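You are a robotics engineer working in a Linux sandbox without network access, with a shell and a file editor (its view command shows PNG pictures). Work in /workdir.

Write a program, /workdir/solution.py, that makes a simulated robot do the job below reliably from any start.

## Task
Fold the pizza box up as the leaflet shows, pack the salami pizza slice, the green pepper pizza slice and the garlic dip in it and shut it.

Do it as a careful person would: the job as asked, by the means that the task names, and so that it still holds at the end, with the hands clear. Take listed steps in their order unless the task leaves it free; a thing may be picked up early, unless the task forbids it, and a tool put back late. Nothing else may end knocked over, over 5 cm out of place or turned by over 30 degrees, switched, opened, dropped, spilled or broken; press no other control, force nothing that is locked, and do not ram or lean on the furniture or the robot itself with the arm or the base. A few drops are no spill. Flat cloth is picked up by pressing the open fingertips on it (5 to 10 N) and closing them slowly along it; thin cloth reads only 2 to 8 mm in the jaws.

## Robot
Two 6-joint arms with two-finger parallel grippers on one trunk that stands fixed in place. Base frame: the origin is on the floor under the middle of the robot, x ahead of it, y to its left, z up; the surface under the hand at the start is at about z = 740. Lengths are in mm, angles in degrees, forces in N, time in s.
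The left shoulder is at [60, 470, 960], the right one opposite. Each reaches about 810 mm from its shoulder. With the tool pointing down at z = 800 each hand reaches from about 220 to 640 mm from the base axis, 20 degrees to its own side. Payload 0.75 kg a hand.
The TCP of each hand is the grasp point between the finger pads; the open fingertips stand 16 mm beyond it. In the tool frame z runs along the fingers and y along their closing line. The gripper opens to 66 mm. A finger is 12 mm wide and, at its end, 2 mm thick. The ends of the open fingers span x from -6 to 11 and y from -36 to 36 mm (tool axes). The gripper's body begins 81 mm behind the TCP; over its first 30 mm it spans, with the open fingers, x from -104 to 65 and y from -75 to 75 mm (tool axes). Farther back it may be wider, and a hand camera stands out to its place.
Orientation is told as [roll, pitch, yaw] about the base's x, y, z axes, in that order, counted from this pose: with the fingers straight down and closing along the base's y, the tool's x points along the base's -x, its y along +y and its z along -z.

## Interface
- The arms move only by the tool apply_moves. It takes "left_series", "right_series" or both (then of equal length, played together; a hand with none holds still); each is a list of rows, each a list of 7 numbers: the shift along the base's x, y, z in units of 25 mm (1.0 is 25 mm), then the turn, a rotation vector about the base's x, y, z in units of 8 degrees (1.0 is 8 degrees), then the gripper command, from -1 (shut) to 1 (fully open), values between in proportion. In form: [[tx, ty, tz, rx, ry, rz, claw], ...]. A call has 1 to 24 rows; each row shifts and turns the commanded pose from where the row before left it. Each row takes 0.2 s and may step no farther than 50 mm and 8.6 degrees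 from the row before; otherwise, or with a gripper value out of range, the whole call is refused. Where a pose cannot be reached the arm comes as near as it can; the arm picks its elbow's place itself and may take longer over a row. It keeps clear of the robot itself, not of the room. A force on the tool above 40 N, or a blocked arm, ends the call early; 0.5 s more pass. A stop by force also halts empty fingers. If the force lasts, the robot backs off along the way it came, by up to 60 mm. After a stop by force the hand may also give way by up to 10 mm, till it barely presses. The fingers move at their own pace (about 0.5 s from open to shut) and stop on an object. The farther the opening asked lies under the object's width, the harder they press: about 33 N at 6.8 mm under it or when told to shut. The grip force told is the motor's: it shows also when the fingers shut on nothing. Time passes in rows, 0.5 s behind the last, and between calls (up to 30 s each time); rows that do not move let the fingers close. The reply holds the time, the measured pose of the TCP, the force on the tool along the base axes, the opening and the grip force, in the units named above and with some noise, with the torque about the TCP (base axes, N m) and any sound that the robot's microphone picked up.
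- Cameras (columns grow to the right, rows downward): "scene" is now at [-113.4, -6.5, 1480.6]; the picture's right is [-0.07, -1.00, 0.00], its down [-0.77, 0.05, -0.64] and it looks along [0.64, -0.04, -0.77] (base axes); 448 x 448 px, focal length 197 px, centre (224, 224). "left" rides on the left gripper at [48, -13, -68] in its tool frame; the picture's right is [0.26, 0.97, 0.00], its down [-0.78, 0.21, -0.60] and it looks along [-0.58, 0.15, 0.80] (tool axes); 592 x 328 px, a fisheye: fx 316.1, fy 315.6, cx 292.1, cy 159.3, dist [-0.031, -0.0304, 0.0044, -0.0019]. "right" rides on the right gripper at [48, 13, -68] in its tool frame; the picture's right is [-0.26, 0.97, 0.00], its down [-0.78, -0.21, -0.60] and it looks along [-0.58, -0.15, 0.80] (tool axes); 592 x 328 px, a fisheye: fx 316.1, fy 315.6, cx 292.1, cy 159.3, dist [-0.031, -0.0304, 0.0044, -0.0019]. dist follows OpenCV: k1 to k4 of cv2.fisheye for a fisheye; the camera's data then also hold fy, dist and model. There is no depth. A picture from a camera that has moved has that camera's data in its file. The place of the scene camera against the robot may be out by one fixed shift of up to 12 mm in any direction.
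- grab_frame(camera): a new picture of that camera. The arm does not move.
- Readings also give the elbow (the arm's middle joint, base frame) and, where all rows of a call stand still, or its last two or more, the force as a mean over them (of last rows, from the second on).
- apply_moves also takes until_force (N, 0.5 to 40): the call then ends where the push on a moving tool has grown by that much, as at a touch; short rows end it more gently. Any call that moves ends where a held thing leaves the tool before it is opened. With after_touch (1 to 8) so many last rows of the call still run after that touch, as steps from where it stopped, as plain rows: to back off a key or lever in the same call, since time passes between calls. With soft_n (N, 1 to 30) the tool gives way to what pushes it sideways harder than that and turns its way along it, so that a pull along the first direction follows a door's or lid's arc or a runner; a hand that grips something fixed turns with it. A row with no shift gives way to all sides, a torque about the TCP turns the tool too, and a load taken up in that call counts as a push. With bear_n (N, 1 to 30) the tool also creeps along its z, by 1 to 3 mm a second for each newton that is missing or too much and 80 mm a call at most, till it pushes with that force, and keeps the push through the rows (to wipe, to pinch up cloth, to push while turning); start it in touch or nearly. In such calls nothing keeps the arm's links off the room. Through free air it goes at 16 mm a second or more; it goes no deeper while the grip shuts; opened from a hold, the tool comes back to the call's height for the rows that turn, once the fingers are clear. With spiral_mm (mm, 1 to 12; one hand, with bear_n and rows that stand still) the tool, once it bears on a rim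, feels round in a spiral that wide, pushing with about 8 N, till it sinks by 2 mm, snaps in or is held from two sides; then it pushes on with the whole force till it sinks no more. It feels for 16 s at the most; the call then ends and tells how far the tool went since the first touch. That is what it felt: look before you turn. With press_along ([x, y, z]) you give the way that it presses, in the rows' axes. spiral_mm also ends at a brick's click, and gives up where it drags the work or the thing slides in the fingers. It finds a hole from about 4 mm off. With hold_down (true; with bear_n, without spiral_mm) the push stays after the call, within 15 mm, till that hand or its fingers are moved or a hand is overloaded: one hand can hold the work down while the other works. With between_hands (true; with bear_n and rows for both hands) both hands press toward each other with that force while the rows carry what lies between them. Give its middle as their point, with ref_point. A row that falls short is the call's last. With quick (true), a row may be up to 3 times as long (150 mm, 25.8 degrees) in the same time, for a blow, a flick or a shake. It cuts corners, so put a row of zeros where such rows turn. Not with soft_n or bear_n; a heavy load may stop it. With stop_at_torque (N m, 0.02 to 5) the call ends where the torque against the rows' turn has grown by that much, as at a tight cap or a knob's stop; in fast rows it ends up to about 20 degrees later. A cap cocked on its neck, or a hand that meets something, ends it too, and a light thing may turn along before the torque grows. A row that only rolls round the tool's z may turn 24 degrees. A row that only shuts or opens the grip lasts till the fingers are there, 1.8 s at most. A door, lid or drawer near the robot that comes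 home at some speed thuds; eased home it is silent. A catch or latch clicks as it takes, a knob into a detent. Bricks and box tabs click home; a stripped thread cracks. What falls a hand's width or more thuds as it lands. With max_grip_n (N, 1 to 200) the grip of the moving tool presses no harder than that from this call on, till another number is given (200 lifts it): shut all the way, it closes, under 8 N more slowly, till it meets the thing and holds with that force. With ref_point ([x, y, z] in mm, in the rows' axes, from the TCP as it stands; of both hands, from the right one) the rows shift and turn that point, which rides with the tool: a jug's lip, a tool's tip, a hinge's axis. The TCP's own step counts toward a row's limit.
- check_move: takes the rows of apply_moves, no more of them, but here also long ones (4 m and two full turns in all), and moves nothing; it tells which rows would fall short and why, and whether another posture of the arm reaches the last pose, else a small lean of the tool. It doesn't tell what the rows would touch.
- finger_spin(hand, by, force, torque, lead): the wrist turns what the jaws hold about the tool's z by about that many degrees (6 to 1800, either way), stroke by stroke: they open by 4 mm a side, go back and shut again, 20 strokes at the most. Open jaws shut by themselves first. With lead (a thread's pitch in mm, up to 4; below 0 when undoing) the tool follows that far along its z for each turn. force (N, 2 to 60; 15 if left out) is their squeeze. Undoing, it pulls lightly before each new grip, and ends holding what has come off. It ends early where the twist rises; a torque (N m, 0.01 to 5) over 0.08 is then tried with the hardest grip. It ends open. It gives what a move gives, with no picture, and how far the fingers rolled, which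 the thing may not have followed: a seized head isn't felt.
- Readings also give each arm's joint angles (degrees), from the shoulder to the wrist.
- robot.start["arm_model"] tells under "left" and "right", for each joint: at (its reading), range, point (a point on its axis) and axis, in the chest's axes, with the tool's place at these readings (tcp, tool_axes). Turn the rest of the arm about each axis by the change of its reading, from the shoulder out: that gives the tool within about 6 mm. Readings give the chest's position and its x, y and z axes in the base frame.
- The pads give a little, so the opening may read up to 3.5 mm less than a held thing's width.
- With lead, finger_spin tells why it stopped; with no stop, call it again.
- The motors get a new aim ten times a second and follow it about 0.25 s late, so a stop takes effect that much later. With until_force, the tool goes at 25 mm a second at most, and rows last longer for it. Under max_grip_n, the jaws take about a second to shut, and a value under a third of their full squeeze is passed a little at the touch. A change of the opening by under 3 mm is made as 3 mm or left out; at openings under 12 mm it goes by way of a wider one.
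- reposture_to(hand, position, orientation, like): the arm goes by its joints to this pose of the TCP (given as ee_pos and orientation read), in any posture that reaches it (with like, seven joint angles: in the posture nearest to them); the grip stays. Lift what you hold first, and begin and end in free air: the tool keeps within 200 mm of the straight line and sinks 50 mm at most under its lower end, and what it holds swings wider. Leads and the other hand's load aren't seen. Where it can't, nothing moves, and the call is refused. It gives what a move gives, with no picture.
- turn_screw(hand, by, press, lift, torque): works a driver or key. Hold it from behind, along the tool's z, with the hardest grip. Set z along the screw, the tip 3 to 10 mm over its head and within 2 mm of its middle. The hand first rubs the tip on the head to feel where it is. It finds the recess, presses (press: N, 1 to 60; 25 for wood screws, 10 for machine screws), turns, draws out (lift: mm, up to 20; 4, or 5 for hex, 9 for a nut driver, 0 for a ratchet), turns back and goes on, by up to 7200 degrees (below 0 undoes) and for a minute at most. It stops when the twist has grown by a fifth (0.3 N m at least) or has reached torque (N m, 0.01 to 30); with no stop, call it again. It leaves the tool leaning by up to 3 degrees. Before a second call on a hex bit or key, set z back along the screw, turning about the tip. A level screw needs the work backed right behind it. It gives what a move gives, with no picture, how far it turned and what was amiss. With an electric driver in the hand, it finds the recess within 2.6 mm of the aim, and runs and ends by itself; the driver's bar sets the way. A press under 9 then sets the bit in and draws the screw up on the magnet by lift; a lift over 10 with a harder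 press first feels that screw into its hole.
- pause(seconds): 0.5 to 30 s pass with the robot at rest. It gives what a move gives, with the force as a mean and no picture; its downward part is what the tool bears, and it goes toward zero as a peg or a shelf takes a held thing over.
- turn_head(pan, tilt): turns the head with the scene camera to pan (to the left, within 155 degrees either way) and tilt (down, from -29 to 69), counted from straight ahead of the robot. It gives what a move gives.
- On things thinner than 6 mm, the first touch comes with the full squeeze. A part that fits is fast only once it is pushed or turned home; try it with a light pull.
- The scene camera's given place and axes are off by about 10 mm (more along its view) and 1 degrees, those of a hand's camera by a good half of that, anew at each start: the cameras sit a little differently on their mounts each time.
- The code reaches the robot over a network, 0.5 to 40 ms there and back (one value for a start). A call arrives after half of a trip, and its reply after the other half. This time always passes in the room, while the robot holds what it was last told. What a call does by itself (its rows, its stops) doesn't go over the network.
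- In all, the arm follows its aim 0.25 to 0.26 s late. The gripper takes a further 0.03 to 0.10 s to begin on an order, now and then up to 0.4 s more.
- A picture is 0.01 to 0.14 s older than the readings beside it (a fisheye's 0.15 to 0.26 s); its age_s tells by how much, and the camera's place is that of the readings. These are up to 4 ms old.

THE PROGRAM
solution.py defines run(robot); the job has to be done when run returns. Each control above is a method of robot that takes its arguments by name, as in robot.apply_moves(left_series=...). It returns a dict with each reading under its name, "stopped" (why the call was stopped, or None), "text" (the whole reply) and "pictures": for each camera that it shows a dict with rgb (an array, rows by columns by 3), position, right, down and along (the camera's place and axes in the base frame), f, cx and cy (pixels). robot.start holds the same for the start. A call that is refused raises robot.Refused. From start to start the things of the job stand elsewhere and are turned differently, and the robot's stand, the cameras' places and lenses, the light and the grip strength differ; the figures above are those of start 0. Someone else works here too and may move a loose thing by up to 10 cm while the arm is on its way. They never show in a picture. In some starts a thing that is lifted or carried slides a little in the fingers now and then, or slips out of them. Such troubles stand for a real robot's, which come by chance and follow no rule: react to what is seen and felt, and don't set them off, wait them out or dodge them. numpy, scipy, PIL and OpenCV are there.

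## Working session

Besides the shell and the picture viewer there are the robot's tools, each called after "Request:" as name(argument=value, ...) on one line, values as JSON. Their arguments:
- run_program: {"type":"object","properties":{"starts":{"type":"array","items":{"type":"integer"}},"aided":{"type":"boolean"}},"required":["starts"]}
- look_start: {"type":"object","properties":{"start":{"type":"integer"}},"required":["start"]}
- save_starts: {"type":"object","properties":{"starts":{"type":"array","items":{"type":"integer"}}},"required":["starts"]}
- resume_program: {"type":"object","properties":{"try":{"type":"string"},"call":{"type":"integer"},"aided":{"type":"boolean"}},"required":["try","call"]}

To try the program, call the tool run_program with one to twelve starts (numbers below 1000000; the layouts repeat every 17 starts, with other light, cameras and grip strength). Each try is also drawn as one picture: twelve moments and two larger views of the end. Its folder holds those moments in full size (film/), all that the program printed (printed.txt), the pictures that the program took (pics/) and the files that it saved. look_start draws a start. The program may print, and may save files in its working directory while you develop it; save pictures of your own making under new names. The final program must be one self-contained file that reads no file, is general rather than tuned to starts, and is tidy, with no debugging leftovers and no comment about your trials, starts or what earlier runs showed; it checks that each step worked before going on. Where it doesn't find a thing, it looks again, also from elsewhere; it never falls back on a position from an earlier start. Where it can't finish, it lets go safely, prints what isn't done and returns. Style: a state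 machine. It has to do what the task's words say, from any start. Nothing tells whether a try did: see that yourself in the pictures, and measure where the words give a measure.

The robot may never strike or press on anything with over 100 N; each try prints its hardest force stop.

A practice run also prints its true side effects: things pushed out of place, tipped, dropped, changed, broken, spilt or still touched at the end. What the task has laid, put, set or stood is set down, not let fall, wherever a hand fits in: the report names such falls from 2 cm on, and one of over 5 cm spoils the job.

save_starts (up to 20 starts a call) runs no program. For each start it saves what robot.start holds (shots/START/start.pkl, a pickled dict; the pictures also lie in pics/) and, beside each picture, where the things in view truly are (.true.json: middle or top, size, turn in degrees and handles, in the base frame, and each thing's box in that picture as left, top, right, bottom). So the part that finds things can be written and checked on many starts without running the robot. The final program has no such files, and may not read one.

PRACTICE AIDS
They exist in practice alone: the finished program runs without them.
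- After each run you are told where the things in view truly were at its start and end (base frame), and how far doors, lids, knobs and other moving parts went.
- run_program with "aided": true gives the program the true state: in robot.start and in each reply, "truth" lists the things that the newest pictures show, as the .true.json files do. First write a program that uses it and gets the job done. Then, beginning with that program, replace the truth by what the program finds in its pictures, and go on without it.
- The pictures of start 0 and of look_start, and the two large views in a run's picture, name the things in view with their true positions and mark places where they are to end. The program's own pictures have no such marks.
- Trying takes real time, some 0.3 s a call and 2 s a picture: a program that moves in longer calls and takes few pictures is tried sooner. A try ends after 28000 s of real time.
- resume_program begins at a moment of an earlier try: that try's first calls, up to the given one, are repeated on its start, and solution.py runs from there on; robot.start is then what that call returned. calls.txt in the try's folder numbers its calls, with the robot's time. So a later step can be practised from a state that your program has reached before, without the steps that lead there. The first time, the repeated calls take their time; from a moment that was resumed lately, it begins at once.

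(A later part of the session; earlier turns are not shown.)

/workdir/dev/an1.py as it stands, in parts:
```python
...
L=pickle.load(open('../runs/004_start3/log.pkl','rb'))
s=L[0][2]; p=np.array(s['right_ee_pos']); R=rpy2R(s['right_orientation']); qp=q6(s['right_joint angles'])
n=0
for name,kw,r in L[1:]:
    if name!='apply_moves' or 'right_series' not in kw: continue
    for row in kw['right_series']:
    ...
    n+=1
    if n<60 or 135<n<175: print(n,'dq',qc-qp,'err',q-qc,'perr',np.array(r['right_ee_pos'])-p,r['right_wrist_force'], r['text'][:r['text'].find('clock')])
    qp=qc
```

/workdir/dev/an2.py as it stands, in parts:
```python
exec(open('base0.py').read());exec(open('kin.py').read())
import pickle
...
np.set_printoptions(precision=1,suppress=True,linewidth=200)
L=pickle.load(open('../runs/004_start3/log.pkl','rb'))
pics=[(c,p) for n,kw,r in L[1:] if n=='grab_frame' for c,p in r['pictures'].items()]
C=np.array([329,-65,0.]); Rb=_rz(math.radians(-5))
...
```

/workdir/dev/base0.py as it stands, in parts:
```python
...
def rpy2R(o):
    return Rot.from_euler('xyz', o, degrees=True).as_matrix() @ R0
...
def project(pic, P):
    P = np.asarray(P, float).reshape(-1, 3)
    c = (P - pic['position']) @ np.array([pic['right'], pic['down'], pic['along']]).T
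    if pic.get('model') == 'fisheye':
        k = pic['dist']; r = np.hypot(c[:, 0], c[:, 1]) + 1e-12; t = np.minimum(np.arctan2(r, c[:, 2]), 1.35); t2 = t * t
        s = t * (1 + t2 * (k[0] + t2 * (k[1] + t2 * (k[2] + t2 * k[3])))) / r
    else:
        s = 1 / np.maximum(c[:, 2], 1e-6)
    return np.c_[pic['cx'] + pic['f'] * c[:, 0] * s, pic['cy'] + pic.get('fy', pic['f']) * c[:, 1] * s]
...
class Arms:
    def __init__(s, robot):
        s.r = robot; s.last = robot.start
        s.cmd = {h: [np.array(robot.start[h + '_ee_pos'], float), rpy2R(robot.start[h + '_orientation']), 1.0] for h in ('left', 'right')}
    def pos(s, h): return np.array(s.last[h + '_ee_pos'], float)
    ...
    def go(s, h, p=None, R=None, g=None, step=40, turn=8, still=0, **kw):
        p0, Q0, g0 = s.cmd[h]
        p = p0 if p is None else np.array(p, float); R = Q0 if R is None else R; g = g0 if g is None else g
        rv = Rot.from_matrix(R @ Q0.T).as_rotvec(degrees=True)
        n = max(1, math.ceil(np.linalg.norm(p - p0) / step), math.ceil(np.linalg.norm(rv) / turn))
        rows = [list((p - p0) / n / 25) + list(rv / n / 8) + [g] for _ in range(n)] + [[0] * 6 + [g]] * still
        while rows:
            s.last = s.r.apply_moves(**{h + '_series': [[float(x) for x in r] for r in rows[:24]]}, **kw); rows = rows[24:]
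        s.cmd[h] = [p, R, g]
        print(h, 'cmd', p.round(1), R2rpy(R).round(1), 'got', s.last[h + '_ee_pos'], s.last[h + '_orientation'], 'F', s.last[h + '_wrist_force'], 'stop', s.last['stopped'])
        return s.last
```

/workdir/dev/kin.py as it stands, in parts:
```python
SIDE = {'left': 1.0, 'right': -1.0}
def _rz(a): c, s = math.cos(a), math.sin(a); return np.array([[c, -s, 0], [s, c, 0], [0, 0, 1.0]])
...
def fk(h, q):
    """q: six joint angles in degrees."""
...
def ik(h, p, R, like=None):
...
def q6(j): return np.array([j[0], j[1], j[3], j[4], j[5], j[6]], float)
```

View /tmp/a.png

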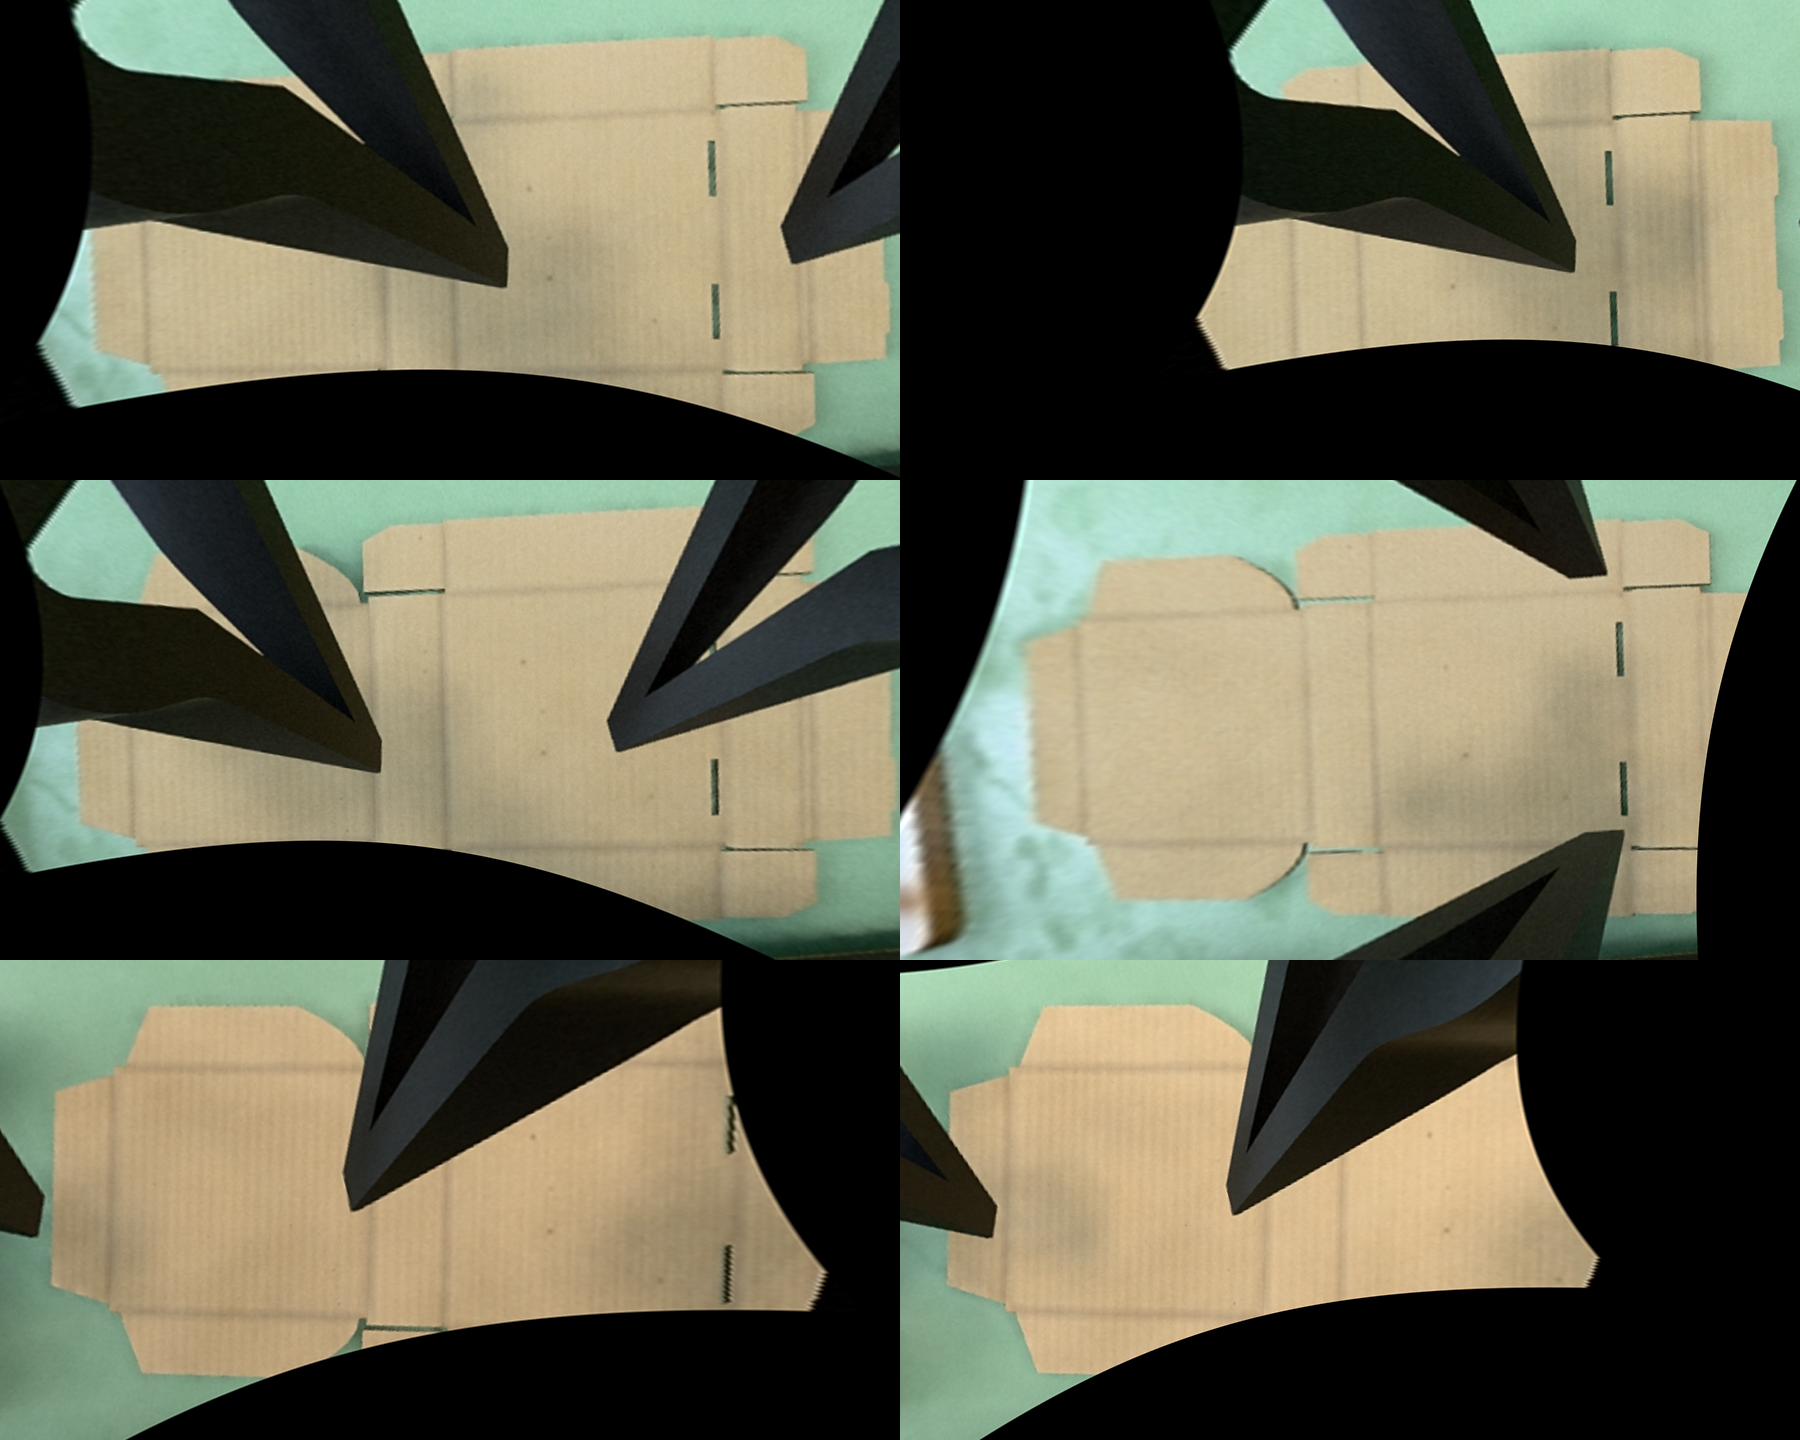

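```bash
cd /workdir/dev; cat > flatfit.py <<'EOF'
from scipy.optimize import least_squares
from scipy.ndimage import map_coordinates
HALF = [(0,-195),(84,-195),(84,-148),None,(89,-147),(124,-147),(136,-130),(136,126),(124,143),(89,143),None,(82,146),(100,155),(113,171),(122,190),(122,290),(82,306),None,(77,314),(65,353.6),(0,353.6)]
def outline_pts(half=HALF, ds=5):
    P=[];N=[]
    for a,b in zip(half[:-1],half[1:]):
        if a is None or b is None: continue
        a=np.array(a,float);b=np.array(b,float);l=np.linalg.norm(b-a);t=(b-a)/l;n=np.array([t[1],-t[0]])
        for s in np.arange(3,l-2,ds):
            for m in (1,-1): P.append((a+t*s)*[m,1]);N.append(n*[m,1])
    return np.array(P),np.array(N)
def moved(pic,x):
    R=Rot.from_rotvec(x[3:6],degrees=True).as_matrix()
    q=dict(pic); q['position']=np.asarray(pic['position'])+x[:3]
    for k in ('right','down','along'): q[k]=R@pic[k]
    return q
def chroma(pic):
    f=cv2.GaussianBlur(pic['rgb'].astype(np.float32),(0,0),0.8)
    return (f[...,0]-f[...,1])/(f[...,0]+f[...,1]+10), f.max(2)
def fit_flat(pic,C,yaw,half=HALF,ranges=(30,18,10,5,3,3)):
    P2,N2=outline_pts(half); Rb=_rz(math.radians(yaw))
    P=np.c_[P2,np.zeros(len(P2))]@Rb.T+[C[0],C[1],743]; N=np.c_[N2,np.zeros(len(N2))]@Rb.T
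    P[:,2]-=np.where(((pic['position']-P)*N).sum(1)>0,1.5,0)
    ch,br=chroma(pic); x=np.zeros(6); H,W=ch.shape
    for rg in ranges:
        q=moved(pic,x); a=project(q,P); T=np.cross(N,[0,0,1.]); t=project(q,P+T)-a; t/=np.linalg.norm(t,axis=1)[:,None]; n=np.c_[t[:,1],-t[:,0]]
        n*=np.sign(((project(q,P+N)-a)*n).sum(1))[:,None]
        s=np.arange(-rg-2,rg+2.1,0.5); S=a[:,None]+n[:,None]*s[None,:,None]
        v=map_coordinates(ch,[S[...,1]-.5,S[...,0]-.5],order=1); b=map_coordinates(br,[S[...,1]-.5,S[...,0]-.5],order=1)
        g=v[:,:-8]-v[:,8:]; g[(b[:,:-8]<80)|(b[:,8:]<60)]=0
        g2=v[:,2:-6]-v[:,6:-2]; g2[g<0.08]=0
        j=g2.argmax(1); ok=g2.max(1)>0.03; d=s[4:-4][j]
        def res(x): return np.r_[((project(moved(pic,x),P[ok])-a[ok])*n[ok]).sum(1)-d[ok], x[:3]/20, x[3:]/6]
        x=least_squares(res,x,loss='cauchy',f_scale=max(0.6,rg/5)).x
    r=res(x)[:-6]
    return x,ok.sum(),np.median(abs(r))
EOF
cat > an3.py <<'EOF'
exec(open('base0.py').read());exec(open('kin.py').read());exec(open('flatfit.py').read())
import pickle
np.set_printoptions(precision=1,suppress=True,linewidth=200)
L=pickle.load(open('../runs/004_start3/log.pkl','rb'))
pics=[(c,p) for n,kw,r in L[1:] if n=='grab_frame' for c,p in r['pictures'].items()]
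C=np.array([329,-65,0.]); Rb=_rz(math.radians(-5))
def rect(p,s=3):
    U,V=np.meshgrid(np.arange(150,-150,-1/s),np.arange(370,-210,-1/s),indexing='ij')
    P=np.c_[U.ravel(),V.ravel(),np.full(U.size,743.)]@Rb.T+C
    uv=project(p,P).reshape(U.shape+(2,)).astype(np.float32)-0.5
    im=cv2.remap(np.ascontiguousarray(p['rgb']),uv[...,0],uv[...,1],cv2.INTER_CUBIC).astype(float)
    w=(cv2.erode((im.max(2)>0).astype(np.uint8),np.ones((15,15)))>0)&(cv2.erode((cv2.blur(im.max(2),(25,25))>110).astype(np.uint8),np.ones((25,25)))>0)
    d=np.linalg.norm(P-p['position'],axis=1).reshape(U.shape)
    return im,w*(200/d)**8
S=0;Wt=0
for i in range(12):
    x,n,r=fit_flat(pics[i][1],C,-5); print(i,pics[i][0],x,n,r)
    im,w=rect(moved(pics[i][1],x)); S=S+im*w[...,None]; Wt=Wt+w
im=(S/(Wt[...,None]+1e-9)).astype(np.uint8)
for u,v in outline_pts()[0]: cv2.circle(im,(int(round((370-v)*3)),int(round((150-u)*3))),1,(255,0,0),-1)
for v in range(-200,370,50): cv2.putText(im,str(v),(int((370-v)*3)-10,445),0,0.4,(0,0,255)); cv2.line(im,(int((370-v)*3),450),(int((370-v)*3),460),(0,0,255))
cv2.imwrite('/tmp/a.png',im[...,::-1])
EOF
python3 an3.py
```

```text
0 right [-0.1  7.8  5.3  1.5 -0.2 -1.3] 151 0.47706584274760355
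1 right [ 2.1  5.3  4.6  1.7  0.1 -1.6] 131 0.4591607702925589
2 right [ 6.2  5.5  5.6  1.1  0.3 -2.1] 98 0.5655654770945336
3 right [ 1.3  0.1  3.1  2.2  0.2 -1.6] 149 0.48311223457121855
4 right [ 2.8  5.5  5.   1.2  0.  -1.4] 71 0.3802986380502711
5 right [ 4.7  3.6  2.8  2.3  0.8 -1.8] 82 0.048042417840017226
6 right [ 0.7  7.1  4.9  1.3  0.3 -1.6] 130 0.4711071541870221
7 right [-0.   7.6  4.4  1.6  0.4 -1.4] 207 0.4820152837635941
8 right [-2.8  4.8  2.7  1.6  0.4 -1.5] 150 0.47514791485877284
9 left [-3.  -7.5 -4.2  2.7  0.3  1.4] 112 0.05665006090821302
10 left [-1.5 -7.2 -3.   2.5  0.8  1.4] 80 0.4599086260789804
11 left [-7.9  3.5 -5.1  0.3 -1.5  1.6] 127 0.4403955173232519
```

View /tmp/a.png

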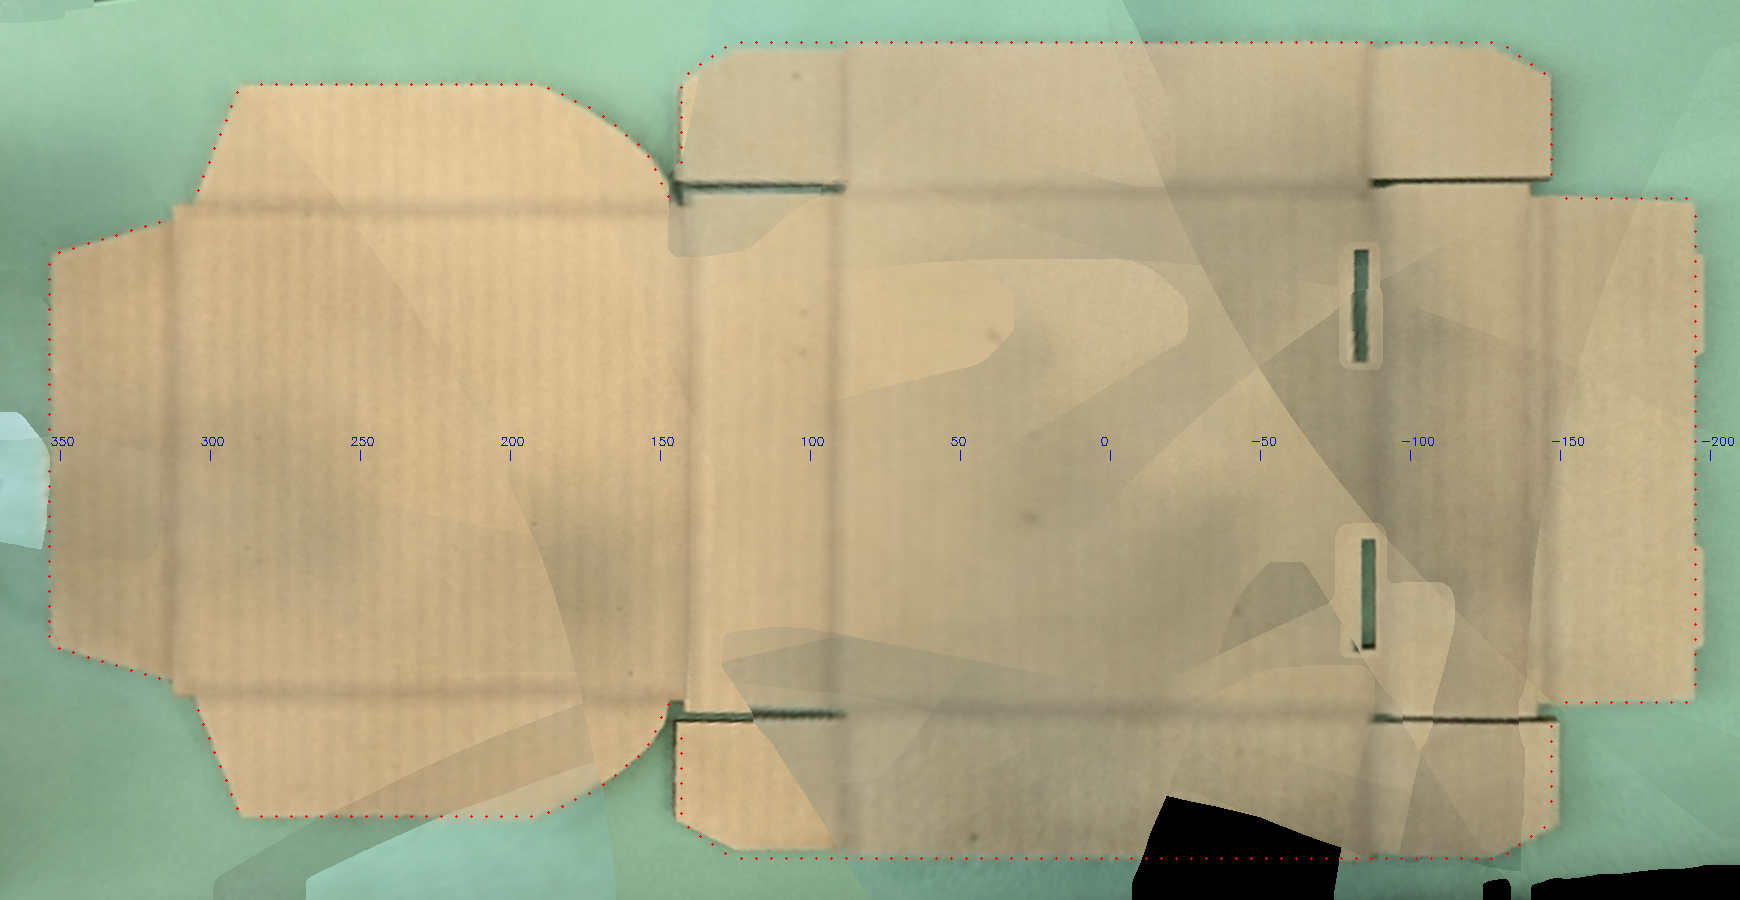

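```bash
cd /workdir/dev; cat > an4.py <<'EOF'
exec(open('base0.py').read());exec(open('kin.py').read())
import pickle
np.set_printoptions(precision=3,suppress=True,linewidth=200)
def toolcam(s,h):
    p=s['pictures'][h]; R=rpy2R(s[h+'_orientation']); q=dict(p)
    q['position']=R.T@(p['position']-s[h+'_ee_pos'])
    for k in ('right','down','along'): q[k]=R.T@p[k]
    return q
for i in range(4):
    s=pickle.load(open(f'../shots/{i}/start.pkl','rb'))
    for h in SIDE:
        q=toolcam(s,h); print(h,q['position'],q['right'],q['along'],q['f'],q['fy'],q['cx'],q['cy'],q['dist'])
L=pickle.load(open('../runs/004_start3/log.pkl','rb'))
pics=[(c,p) for n,kw,r in L[1:] if n=='grab_frame' for c,p in r['pictures'].items()]
q=toolcam(L[0][2],'right')
im=cv2.resize((255*(pics[3][1]['rgb']/255.)**0.5).astype(np.uint8),None,fx=3,fy=3,interpolation=cv2.INTER_CUBIC)
for P in [[x,y,16] for x in (-6,6) for y in (-33,33)]:
    u=project(q,P)[0]*3; cv2.circle(im,(int(u[0]),int(u[1])),3,(255,0,0),-1)
for x in range(0,592,50): cv2.putText(im,str(x),(x*3,15),0,0.5,(0,0,255)); cv2.line(im,(x*3,0),(x*3,30),(0,0,255))
for y in range(0,328,50): cv2.putText(im,str(y),(890,y*3),0,0.5,(0,0,255)); cv2.line(im,(860,y*3),(890,y*3),(0,0,255))
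cv2.imwrite('/tmp/a.png',im[...,::-1])
EOF
python3 an4.py
```

```text
left [ 46.35  -11.686 -67.669] [ 0.257  0.966 -0.001] [-0.575  0.154  0.804] 316.1 315.6 292.1 159.3 [-0.031 -0.03   0.004 -0.002]
right [ 46.641  13.311 -67.989] [-0.255  0.967 -0.   ] [-0.575 -0.151  0.804] 316.1 315.6 292.1 159.3 [-0.031 -0.03   0.004 -0.002]
left [ 46.298 -11.883 -67.478] [0.256 0.967 0.   ] [-0.577  0.152  0.803] 316.1 315.6 292.1 159.3 [-0.031 -0.03   0.004 -0.002]
right [ 46.814  13.68  -67.722] [-0.257  0.966  0.001] [-0.577 -0.154  0.802] 316.1 315.6 292.1 159.3 [-0.031 -0.03   0.004 -0.002]
left [ 46.597 -11.969 -67.467] [0.255 0.967 0.001] [-0.576  0.152  0.803] 316.1 315.6 292.1 159.3 [-0.031 -0.03   0.004 -0.002]
right [ 46.938  13.712 -67.453] [-0.256  0.967  0.001] [-0.575 -0.153  0.804] 316.1 315.6 292.1 159.3 [-0.031 -0.03   0.004 -0.002]
left [ 46.383 -12.047 -67.465] [ 0.254  0.967 -0.   ] [-0.577  0.152  0.802] 316.1 315.6 292.1 159.3 [-0.031 -0.03   0.004 -0.002]
right [ 47.055  13.137 -67.652] [-0.257  0.966  0.   ] [-0.577 -0.154  0.802] 316.1 315.6 292.1 159.3 [-0.031 -0.03   0.004 -0.002]
```

View /tmp/a.png

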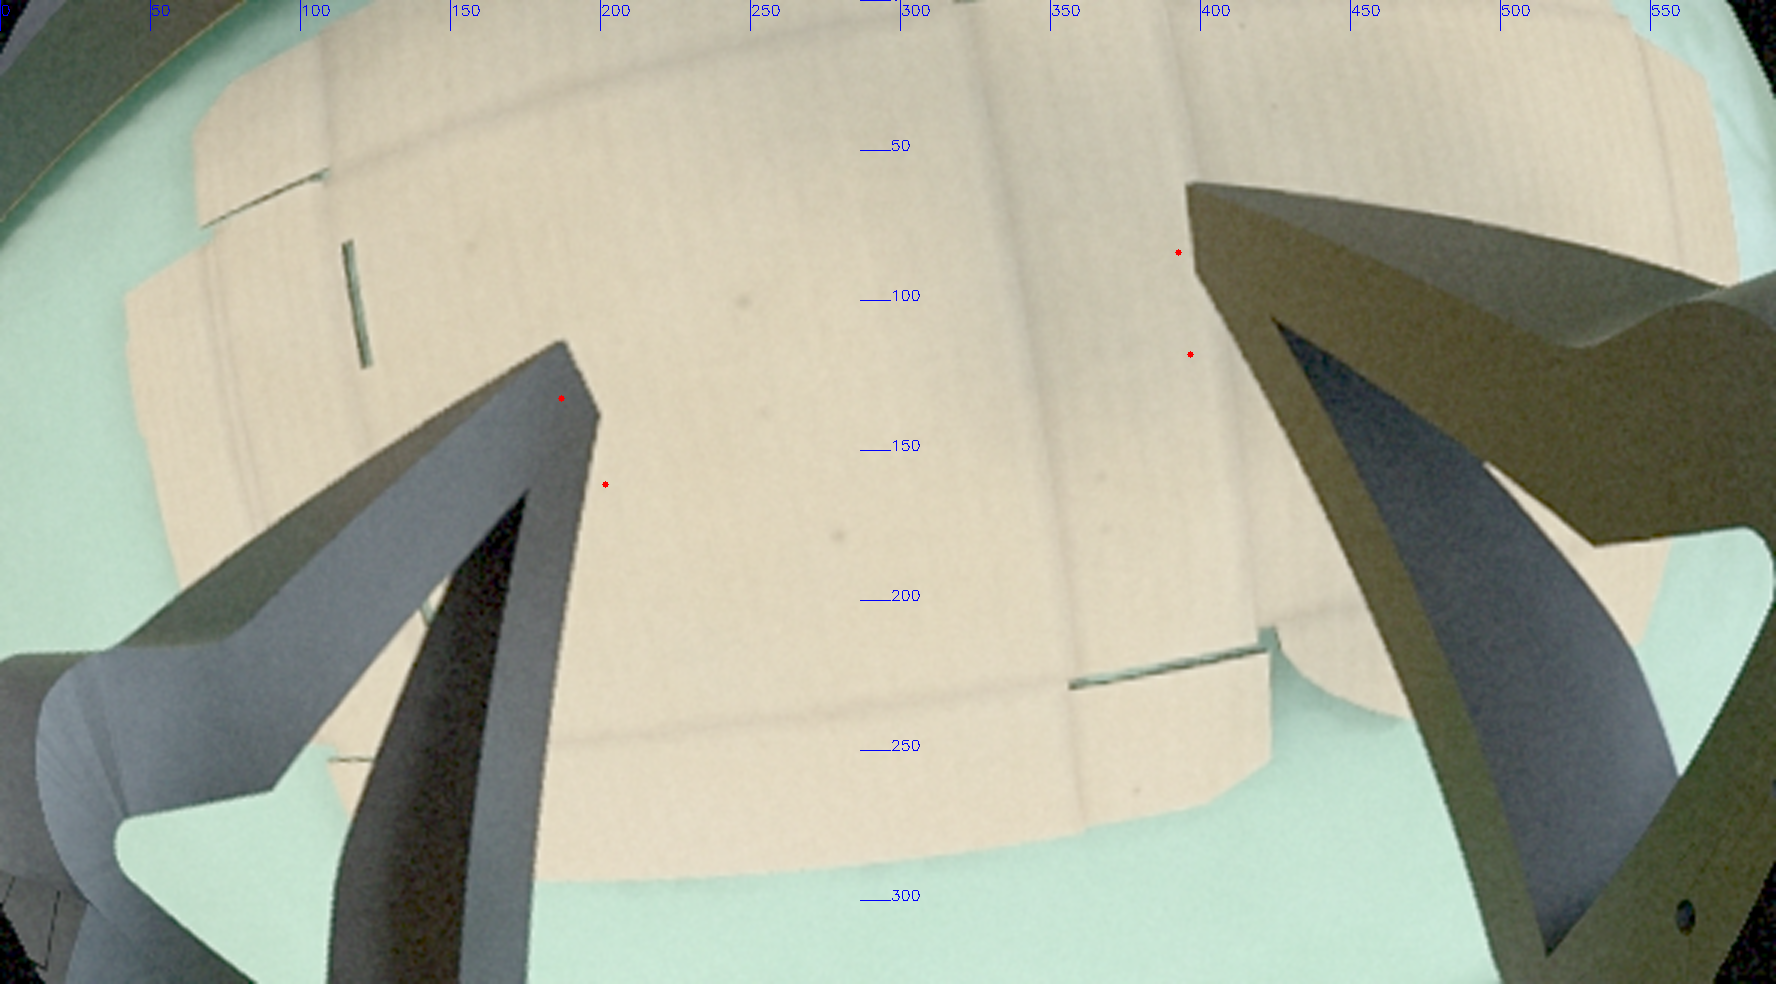

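```bash
cd /workdir/dev; cat > an5.py <<'EOF'
exec(open('base0.py').read());exec(open('kin.py').read());exec(open('flatfit.py').read())
import pickle
np.set_printoptions(precision=2,suppress=True,linewidth=200)
def toolcam(s,h):
    p=s['pictures'][h]; R=rpy2R(s[h+'_orientation']); q=dict(p)
    q['position']=R.T@(p['position']-s[h+'_ee_pos'])
    for k in ('right','down','along'): q[k]=R.T@p[k]
    return q
def fpts(m,w):
    xa,xb,a,b,c,d,t=m
    P=[];T=[];I=[]
    for s in (1,-1):
        inside=np.array([2,s*(w+2),5.])
        for o,dr,ls in [([xb,s*w,16],[-a,s*b,-1],np.arange(2,40,2.)),([xa,s*(w+t),16],[c,s*d,-1],np.arange(2,26,1.5)),([xb,s*w,16],[(xa-xb)/10,0,0],np.arange(1.5,9,.7))]:
            for l in ls: P.append(np.array(o)+l*np.array(dr)); T.append(dr); I.append(inside)
    return np.array(P),np.array(T),np.array(I)
def normals(q,m,w):
    P,T,I=fpts(m,w); a=project(q,P); t=project(q,P+T*.1)-a; t/=np.linalg.norm(t,axis=1)[:,None]; n=np.c_[t[:,1],-t[:,0]]
    ins=project(q,I); n*=-np.sign(((ins-a)*n).sum(1))[:,None]
    return a,n
# initial model from hand-picked points
L=pickle.load(open('../runs/004_start3/log.pkl','rb')); q=toolcam(L[0][2],'right')
obs={-1:[(187.5,113.5),(200,138),(175.5,326),(40,214)],1:[(395.5,61),(398.5,90),(500,326),(572,95)]}
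def r0(z):
    xa,xb,a,b,c,d,t=z[:7]; qq=moved(q,np.r_[z[7:10],0,0,0]); out=[]; k=10
    for s in (1,-1):
        P=[[xa,s*33,16],[xb,s*33,16],np.array([xb,s*33,16])+z[k]*np.array([-a,s*b,-1]),np.array([xa,s*(33+t),16])+z[k+1]*np.array([c,s*d,-1])]; k+=2
        out+=list((project(qq,P)-obs[s]).ravel())
    return np.r_[out,z[7:10]*0.05,(t-1),(xb+5)]
z=least_squares(r0,np.r_[6,-6,.2,.1,.4,.4,1,0,0,0,40,30,40,30]); print(z.x,z.cost); m=z.x[:7]
D=[]
for i in range(17):
    s=pickle.load(open(f'../shots/{i}/start.pkl','rb'))
    for h in SIDE:
        q=toolcam(s,h); w=s[h+'_opening']/2
        g=cv2.GaussianBlur(q['rgb'].astype(np.float32).max(2),(0,0),0.8); gs=np.sqrt(g)
        gb=cv2.GaussianBlur(np.minimum(g,130),(0,0),2.5)
        best=None
        a,n=normals(q,m,w); P=fpts(m,w)[0]
        G=np.array(np.meshgrid(*[np.arange(-10,10.1,1.25)]*3)).reshape(3,-1).T
        A=project(q,(P[None]-G[:,None]).reshape(-1,3)).reshape(len(G),-1,2)
        sc=(map_coordinates(gb,[A[...,1]+3*n[:,1],A[...,0]+3*n[:,0]],order=1,mode='nearest')-map_coordinates(gb,[A[...,1]-3*n[:,1],A[...,0]-3*n[:,0]],order=1,mode='nearest')).mean(1)
        D.append([q,w,g,np.r_[G[sc.argmax()],0,0,0],i,h])
for it,rg in enumerate((6,4,2,2)):
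    M=[]
    for q,w,g,x,i,h in D:
        a,n=normals(moved(q,x),m,w); s=np.arange(-rg-1,rg+1.01,.25); S=a[:,None]+n[:,None]*s[None,:,None]
        v=map_coordinates(g,[S[...,1]-.5,S[...,0]-.5],order=1,mode='nearest'); gr=v[:,8:]-v[:,:-8]; j=gr.argmax(1); ok=(gr.max(1)>15)&(a[:,1]<324)&(a[:,0]>3)&(a[:,0]<588)
        M.append((a+n*s[4:-4][j][:,None],n,ok))
    def res(z,split=False):
        out=[]
        for k,(q,w,g,x,i,h) in enumerate(D):
            x=z[7+6*k:13+6*k]; e,n,ok=M[k]
            out.append(np.r_[((project(moved(q,x),fpts(z[:7],w)[0])-e)*n).sum(1)*ok,x[:3]/3*.5,x[3:]/.4*.5])
        return out if split else np.concatenate(out)
    z0=np.r_[m,np.concatenate([d[3] for d in D])]
    n1=len(res(z0))//len(D); sp=np.zeros((n1*len(D),len(z0)),bool); sp[:,:7]=1
    for k in range(len(D)): sp[k*n1:(k+1)*n1,7+6*k:13+6*k]=1
    z=least_squares(res,z0,loss='cauchy',f_scale=0.7,jac_sparsity=sp,max_nfev=25,x_scale='jac').x; m=z[:7]
    for k in range(len(D)): D[k][3]=z[7+6*k:13+6*k]
    print(np.round(m,3).tolist())
for d,r,mm in zip(D,res(z,True),M): print(d[4],d[5],d[3],np.linalg.norm(d[3][:3]).round(1),mm[2].sum(),np.median(abs(r[:-6][mm[2]])).round(2))
print(np.mean([d[3] for d in D],0))
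EOF
time python3 an5.py
```

```text
[ 4.82 -4.98  0.46  0.15  0.13  0.7   1.   -7.1  -2.21 -2.32 67.02 43.63 54.65 46.11] 2.5951630749394536
[4.844, -5.142, 0.44, 0.137, 0.126, 0.668, 1.026]
[4.855, -5.152, 0.425, 0.131, 0.127, 0.665, 1.201]
[4.858, -5.172, 0.417, 0.128, 0.128, 0.657, 1.306]
[4.835, -5.174, 0.411, 0.125, 0.13, 0.65, 1.425]
0 left [ 2.42 -1.4  -0.91 -0.8  -0.1   0.83] 2.9 92 0.23
0 right [ 5.58 -1.05 -9.32  0.29  0.06 -0.31] 10.9 92 0.2
1 left [ 2.78  0.96 -2.81 -0.11 -0.02  0.25] 4.1 92 0.19
1 right [ 1.63 -0.81 -8.8   0.09  0.15 -0.05] 9.0 92 0.23
2 left [ 1.29  2.28  1.63  0.12 -0.16 -0.12] 3.1 92 0.24
2 right [-5.2   6.28  3.5   0.25 -0.03  0.13] 8.9 92 0.25
3 left [ 1.73 -1.56  3.91 -0.28  0.07  0.23] 4.5 92 0.24
3 right [-7.21 -2.67 -3.43 -0.39  0.21  0.11] 8.4 92 0.25
4 left [ 0.34 -5.28  0.72  0.02  0.1  -0.04] 5.3 92 0.22
4 right [ 5.47 -1.08 -8.48  0.32  0.12 -0.34] 10.2 92 0.23
5 left [ 0.75 -1.19 -1.87 -0.03 -0.08 -0.15] 2.3 92 0.2
5 right [ 4.93  2.56 -1.4   0.46 -0.01 -0.26] 5.7 92 0.22
6 left [-6.3  -1.65  1.37  0.17 -0.02 -0.09] 6.6 92 0.23
6 right [-0.96 -3.72 -0.86  0.84  0.16 -0.51] 3.9 92 0.22
7 left [-7.77  7.15  8.36  0.16  0.24 -0.01] 13.5 91 0.26
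7 right [-10.62   4.95   8.59   0.05   0.04  -0.06] 14.5 92 0.22
8 left [-4.95  3.44 -4.78 -0.03  0.15  0.45] 7.7 92 0.23
8 right [-3.88  1.39 -2.96  0.35  0.08 -0.02] 5.1 92 0.26
9 left [-5.   -2.94 -4.63 -0.11  0.05  0.23] 7.4 92 0.25
9 right [-6.07 -4.64 -7.51  0.04  0.2  -0.07] 10.7 92 0.23
10 left [-10.48  -2.21   1.94  -0.33  -0.14   0.33] 10.9 92 0.25
10 right [-8.05  7.04  1.36  0.34 -0.07 -0.2 ] 10.8 92 0.18
11 left [  0.37   2.8  -11.43  -0.67   0.25   0.79] 11.8 92 0.23
11 right [-0.08  2.76 -8.08  0.15 -0.04  0.01] 8.5 92 0.28
12 left [-1.68  1.44  0.62 -0.12  0.01  0.  ] 2.3 92 0.22
12 right [-2.26 -6.37 -0.62  0.56 -0.16 -0.13] 6.8 92 0.21
13 left [ 2.58  3.38  3.33 -0.18 -0.12  0.3 ] 5.4 92 0.25
13 right [-4.02  1.4   2.39  0.14  0.07 -0.2 ] 4.9 92 0.24
14 left [ 1.19 -0.41 -8.16  0.01  0.03  0.01] 8.3 92 0.25
14 right [ 5.97 -4.09  1.44  0.1  -0.13  0.24] 7.4 92 0.22
15 left [-0.03 -2.58 -2.18  0.13 -0.22 -0.32] 3.4 92 0.21
15 right [ 1.8  -8.59  5.48  0.14 -0.02 -0.03] 10.3 92 0.24
16 left [-3.03 -5.17 -3.9  -0.01 -0.12 -0.07] 7.2 92 0.21
16 right [ 4.52 -5.21  3.25  0.37 -0.14 -0.04] 7.6 92 0.23
[-1.3  -0.44 -1.3   0.06  0.01  0.03]
real	0m17.987s
user	0m19.468s
sys	0m0.249s
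```

```bash
cd /workdir/dev; cat >> kin.py <<'EOF'
def jac(h, q):
    p, R = fk(h, q); J = np.zeros((6, 6))
    for j in range(6):
        d = np.array(q, float); d[j] += 0.01
        p2, R2 = fk(h, d)
        J[:3, j] = (p2 - p) / 0.01; J[3:, j] = Rot.from_matrix(R2 @ R.T).as_rotvec(degrees=True) / 0.01
    return J
EOF
cat > an6.py <<'EOF'
exec(open('base0.py').read());exec(open('kin.py').read())
import pickle
np.set_printoptions(precision=2,suppress=True,linewidth=200)
L=pickle.load(open('../runs/004_start3/log.pkl','rb'))
s=L[0][2]; p0=np.array(s['right_ee_pos']); 
print(p0,s['right_orientation'])
D=[];p=np.zeros(3);R=np.eye(3)
for name,kw,r in L[1:]:
    if name!='apply_moves' or 'right_series' not in kw: continue
    if not r['text'].startswith('clock'): print(len(D),r['text'][:r['text'].find('clock')], r['stopped'])
    for row in kw['right_series']:
        p=p+25*np.array(row[:3]); R=Rot.from_rotvec(8*np.array(row[3:6]),degrees=True).as_matrix()@R
    q=q6(r['right_joint angles']); J=jac('right',q)
    tau=J[:3].T@np.array(r['right_wrist_force'])*180/np.pi/1000+J[3:].T@np.array(r['right_moment'])
    D.append((p.copy(),R.copy(),q,tau))
print(L[-3][2]['text'])
D=D[:164]
from scipy.optimize import least_squares
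def errs(x):
    return np.array([q-ik('right',p0+x[:3]+p,R@rpy2R(x[3:6]),q) for p,R,q,t in D])
T=np.array([d[3] for d in D])
sol=least_squares(lambda x:(errs(x)-T*x[6:12]).ravel(),np.r_[0,0,0,0,0,0,np.ones(6)*.3],loss='soft_l1',f_scale=.2)
print(sol.x, 'kp',180/np.pi/sol.x[6:12]); E=errs(sol.x); print(np.std(E-T*sol.x[6:12],0))
for i in list(range(0,14))+list(range(14,135,5))+list(range(135,164,2)): print(i,E[i],T[i])
EOF
python3 an6.py
```

```text
[281.5  48.6 953.2] [-1.4, 0.6, 0.6]
clock: 259.9
left_ee_pos: [326.8, 419.7, 997.6]
left_orientation: [0.0, 0.5, -0.3]
left_wrist_force: [-1.3, 0.1, -2.6]
left_mean force: [-1.8, 0.24, -2.03]
left_moment: [-0.01, -0.06, -0.06]
left_opening: 66.1
left_finger_force: 0.0
left_joint angles: [10.7, -14.8, 0.0, 117.9, 0.1, 77.4, 10.3]
left_elbow: [41.1, 473.0, 1264.8]
right_ee_pos: [394.9, -252.3, 923.3]
right_orientation: [0.0, -5.6, 28.3]
right_wrist_force: [-5.0, -2.2, -0.6]
right_mean force: [-5.19, -2.61, -0.69]
right_moment: [0.0, -0.08, -0.03]
right_opening: 0.0
right_finger_force: 25.7
right_joint angles: [33.3, 9.3, 0.0, 105.2, -0.6, 60.0, 5.2]
right_elbow: [149.9, -411.2, 1246.1]
right joints allow a turn about the tool's z of: [170.0, -180.0]
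chest position: [0.1, 0.1, 959.9]
chest axes: [[1.0, 0.0, 0.0], [0.0, 1.0, 0.0], [0.0, 0.0, 1.0]]
head pan, tilt: [23.1, 51.3]
[-1.56  1.09  9.62 -0.35  0.56  0.63  0.64  0.39  0.25  0.08 -0.09  3.25] kp [  89.51  146.87  232.92  700.22 -618.36   17.65]
[0.28 0.58 0.3  0.32 0.29 0.33]
0 [ 0.13  1.1   0.48 -0.43 -0.5   0.35] [-0.7  -0.32 -2.07  0.02 -1.77  0.09]
1 [ 0.13 -0.75  0.77 -0.24 -0.29  0.39] [ 0.17 -1.43 -1.01  0.36  0.    0.08]
2 [ 0.13  1.11 -0.2  -0.07 -0.14  0.39] [-0.22  0.03 -1.91  0.32 -1.32  0.09]
3 [-0.16 -0.29  1.39 -0.61 -0.56 -0.42] [ 1.29  1.31  2.51 -0.04  2.39 -0.08]
4 [-0.28  1.5  -0.28  0.14  0.02 -0.22] [ 0.29  0.33 -1.95  0.2  -1.46  0.05]
5 [-0.15  0.97  0.38  0.4   0.44 -0.23] [0.2  1.2  1.39 0.15 0.46 0.09]
6 [-0.78  1.31 -0.57  0.83  1.04 -0.35] [-0.11  0.15 -2.1   0.09 -1.37  0.09]
7 [-0.68  1.42 -0.03  0.75  0.79 -0.68] [-0.11  1.31  0.49 -0.04 -0.35  0.06]
8 [-0.67  0.77 -0.37  0.51  1.46 -0.16] [-0.1   0.58  2.14  0.07  1.31  0.1 ]
9 [ 0.48  1.21 -0.41  0.04  0.25 -0.51] [ 0.33 -0.02 -1.49  0.16 -1.05 -0.08]
10 [-0.08  0.16  0.83  0.09 -0.15 -0.3 ] [ 0.08  1.39  3.04  0.01  2.31 -0.09]
11 [ 0.    1.37 -1.21  0.55  1.43 -0.03] [ 0.19 -0.03  0.86  0.15  1.    0.07]
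12 [ 0.    1.37 -1.21  0.75  1.13 -0.03] [-0.04  1.36  2.09 -0.04  1.43  0.1 ]
13 [ 0.07  1.83 -0.22  0.47  0.15 -0.84] [ 0.17 -1.23 -3.25  0.14 -2.71 -0.05]
14 [ 0.06  1.42 -0.74 -0.08  0.32 -0.5 ] [ 0.12  0.13 -1.84 -0.03 -1.31 -0.11]
19 [ 0.53  0.03  0.68 -0.09 -0.13  0.56] [0.07 0.47 1.85 0.12 1.02 0.09]
24 [ 0.47 -0.29  0.87 -0.09 -0.21  0.59] [0.03 0.75 2.09 0.09 1.09 0.08]
29 [-0.37  0.93 -0.02 -0.09  0.07 -0.24] [-0.2  -0.15 -1.97 -0.11 -1.28 -0.06]
34 [-0.14  1.02 -0.24 -0.08  0.22  0.  ] [-0.24  0.18 -1.76 -0.19 -1.24 -0.13]
39 [-0.24  0.98 -0.09 -0.07  0.02 -0.1 ] [ 0.03  0.38 -1.32 -0.06 -0.98 -0.11]
44 [-0.18  1.02 -0.19 -0.16  0.09 -0.03] [-0.14  0.49 -1.48 -0.09 -1.15 -0.07]
49 [ 0.56 -0.22  0.71 -0.17 -0.08  0.7 ] [0.42 0.13 1.66 0.3  0.99 0.09]
54 [ 0.36 -0.08  0.56 -0.08  0.12  0.3 ] [0.25 0.47 2.21 0.16 1.33 0.08]
59 [-0.38  0.03  0.26  0.04  0.22 -0.46] [-0.13  0.68  1.8  -0.2   0.91 -0.13]
64 [-0.48 -0.09  0.53  0.06  0.18 -0.48] [-0.67  0.31  1.68 -0.36  1.01 -0.08]
69 [ 0.42  1.03 -0.34  0.04  0.32  0.34] [-0.38 -0.34 -2.12 -0.1  -1.29  0.08]
74 [ 0.36  1.22 -0.54 -0.08  0.42  0.4 ] [ 0.22 -0.01 -1.78  0.11 -1.19  0.06]
79 [ 0.43  1.17 -0.28  0.    0.29  0.29] [ 0.38  0.09 -1.82  0.2  -1.2   0.07]
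84 [ 0.34  1.   -0.35 -0.02  0.42  0.21] [-0.16  0.02 -1.91 -0.04 -1.24  0.06]
89 [-0.37 -0.03  0.42  0.    0.19 -0.31] [-0.04  0.18  1.56 -0.11  0.94 -0.06]
94 [-0.44 -0.18  0.56  0.02  0.12 -0.5 ] [-0.01  0.5   1.87 -0.11  0.99 -0.07]
99 [-0.24  0.65  0.4   0.03  0.24 -0.23] [ 0.16  0.97  1.18  0.01  0.32 -0.05]
104 [-0.24  1.24  0.3   0.05  0.25 -0.26] [-0.16  1.13  0.77 -0.12 -0.05 -0.08]
109 [-0.24  0.45 -0.3   0.03  0.34 -0.23] [-0.42 -0.48 -1.3  -0.23 -0.63 -0.05]
114 [-0.24  0.02 -0.54  0.02  0.42 -0.2 ] [-0.11 -0.92 -0.95 -0.07 -0.21 -0.02]
119 [-0.24 -0.27 -0.22  0.01  0.38 -0.17] [-0.02 -0.75 -0.47 -0.03  0.07 -0.07]
124 [-0.24 -0.3  -0.13 -0.01  0.32 -0.14] [-0.38 -0.87 -0.75 -0.2  -0.09 -0.07]
129 [-0.24  0.73  0.58  0.01  0.08 -0.17] [-0.03  0.91  0.73 -0.05  0.06 -0.02]
134 [-0.24  1.12  0.76  0.02  0.02 -0.2 ] [-0.37  1.29  0.71 -0.17 -0.15 -0.03]
135 [-0.57 -0.03  0.39  1.17  0.05 -0.41] [-0.71  0.82  2.01  0.25  1.01  0.08]
137 [-0.04  1.18 -0.44 -1.55  0.35  1.05] [-0.34  0.49 -1.35 -0.08 -0.95 -0.13]
139 [ 0.39 -0.09  0.85  0.65 -0.48  0.6 ] [0.23 0.35 1.88 0.27 1.19 0.04]
141 [-0.38  0.45 -0.2   0.25  0.15 -0.7 ] [ 0.05 -0.51 -1.64 -0.19 -0.84 -0.08]
143 [ 0.07  1.07  0.77 -0.28 -0.35  0.22] [ 0.12  0.82  0.81 -0.18  0.09  0.07]
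145 [-0.22 -0.34  0.11  0.06 -0.16 -0.14] [-0.53 -0.96 -0.5  -0.09  0.01 -0.01]
147 [-0.08 -0.11  0.89 -0.22 -0.25 -0.3 ] [ 0.24  0.78  2.42  0.06  1.64 -0.14]
149 [-0.12  1.   -0.23 -0.02  0.32 -0.16] [-0.82  0.63 -1.35  0.08 -1.01  0.1 ]
151 [ 0.16 -0.11  0.28 -1.06  0.1   0.23] [ 0.41  0.77  2.07 -0.36  1.05 -0.13]
153 [ 1.    0.57 -0.6  -0.6   1.3   0.97] [ 0.25  0.22 -1.32 -0.09 -0.8  -0.04]
155 [ 0.08 -0.34  0.66  0.59  0.18 -0.26] [0.45 0.38 1.89 0.11 0.94 0.01]
157 [-0.58 -0.06  0.84  0.47 -0.34 -0.19] [-0.32 -0.    1.47  0.14  1.15  0.06]
159 [-0.11  0.1   0.6  -0.14 -0.2   0.01] [0.02 0.87 2.27 0.06 1.4  0.06]
161 [-0.13  1.56  0.64  0.17 -0.07 -0.4 ] [-0.06  1.57  1.07 -0.05  0.05  0.01]
163 [-0.63  1.23 -0.45 -0.04  0.52 -0.17] [-0.11 -0.29 -1.92  0.25 -0.95  0.04]
```

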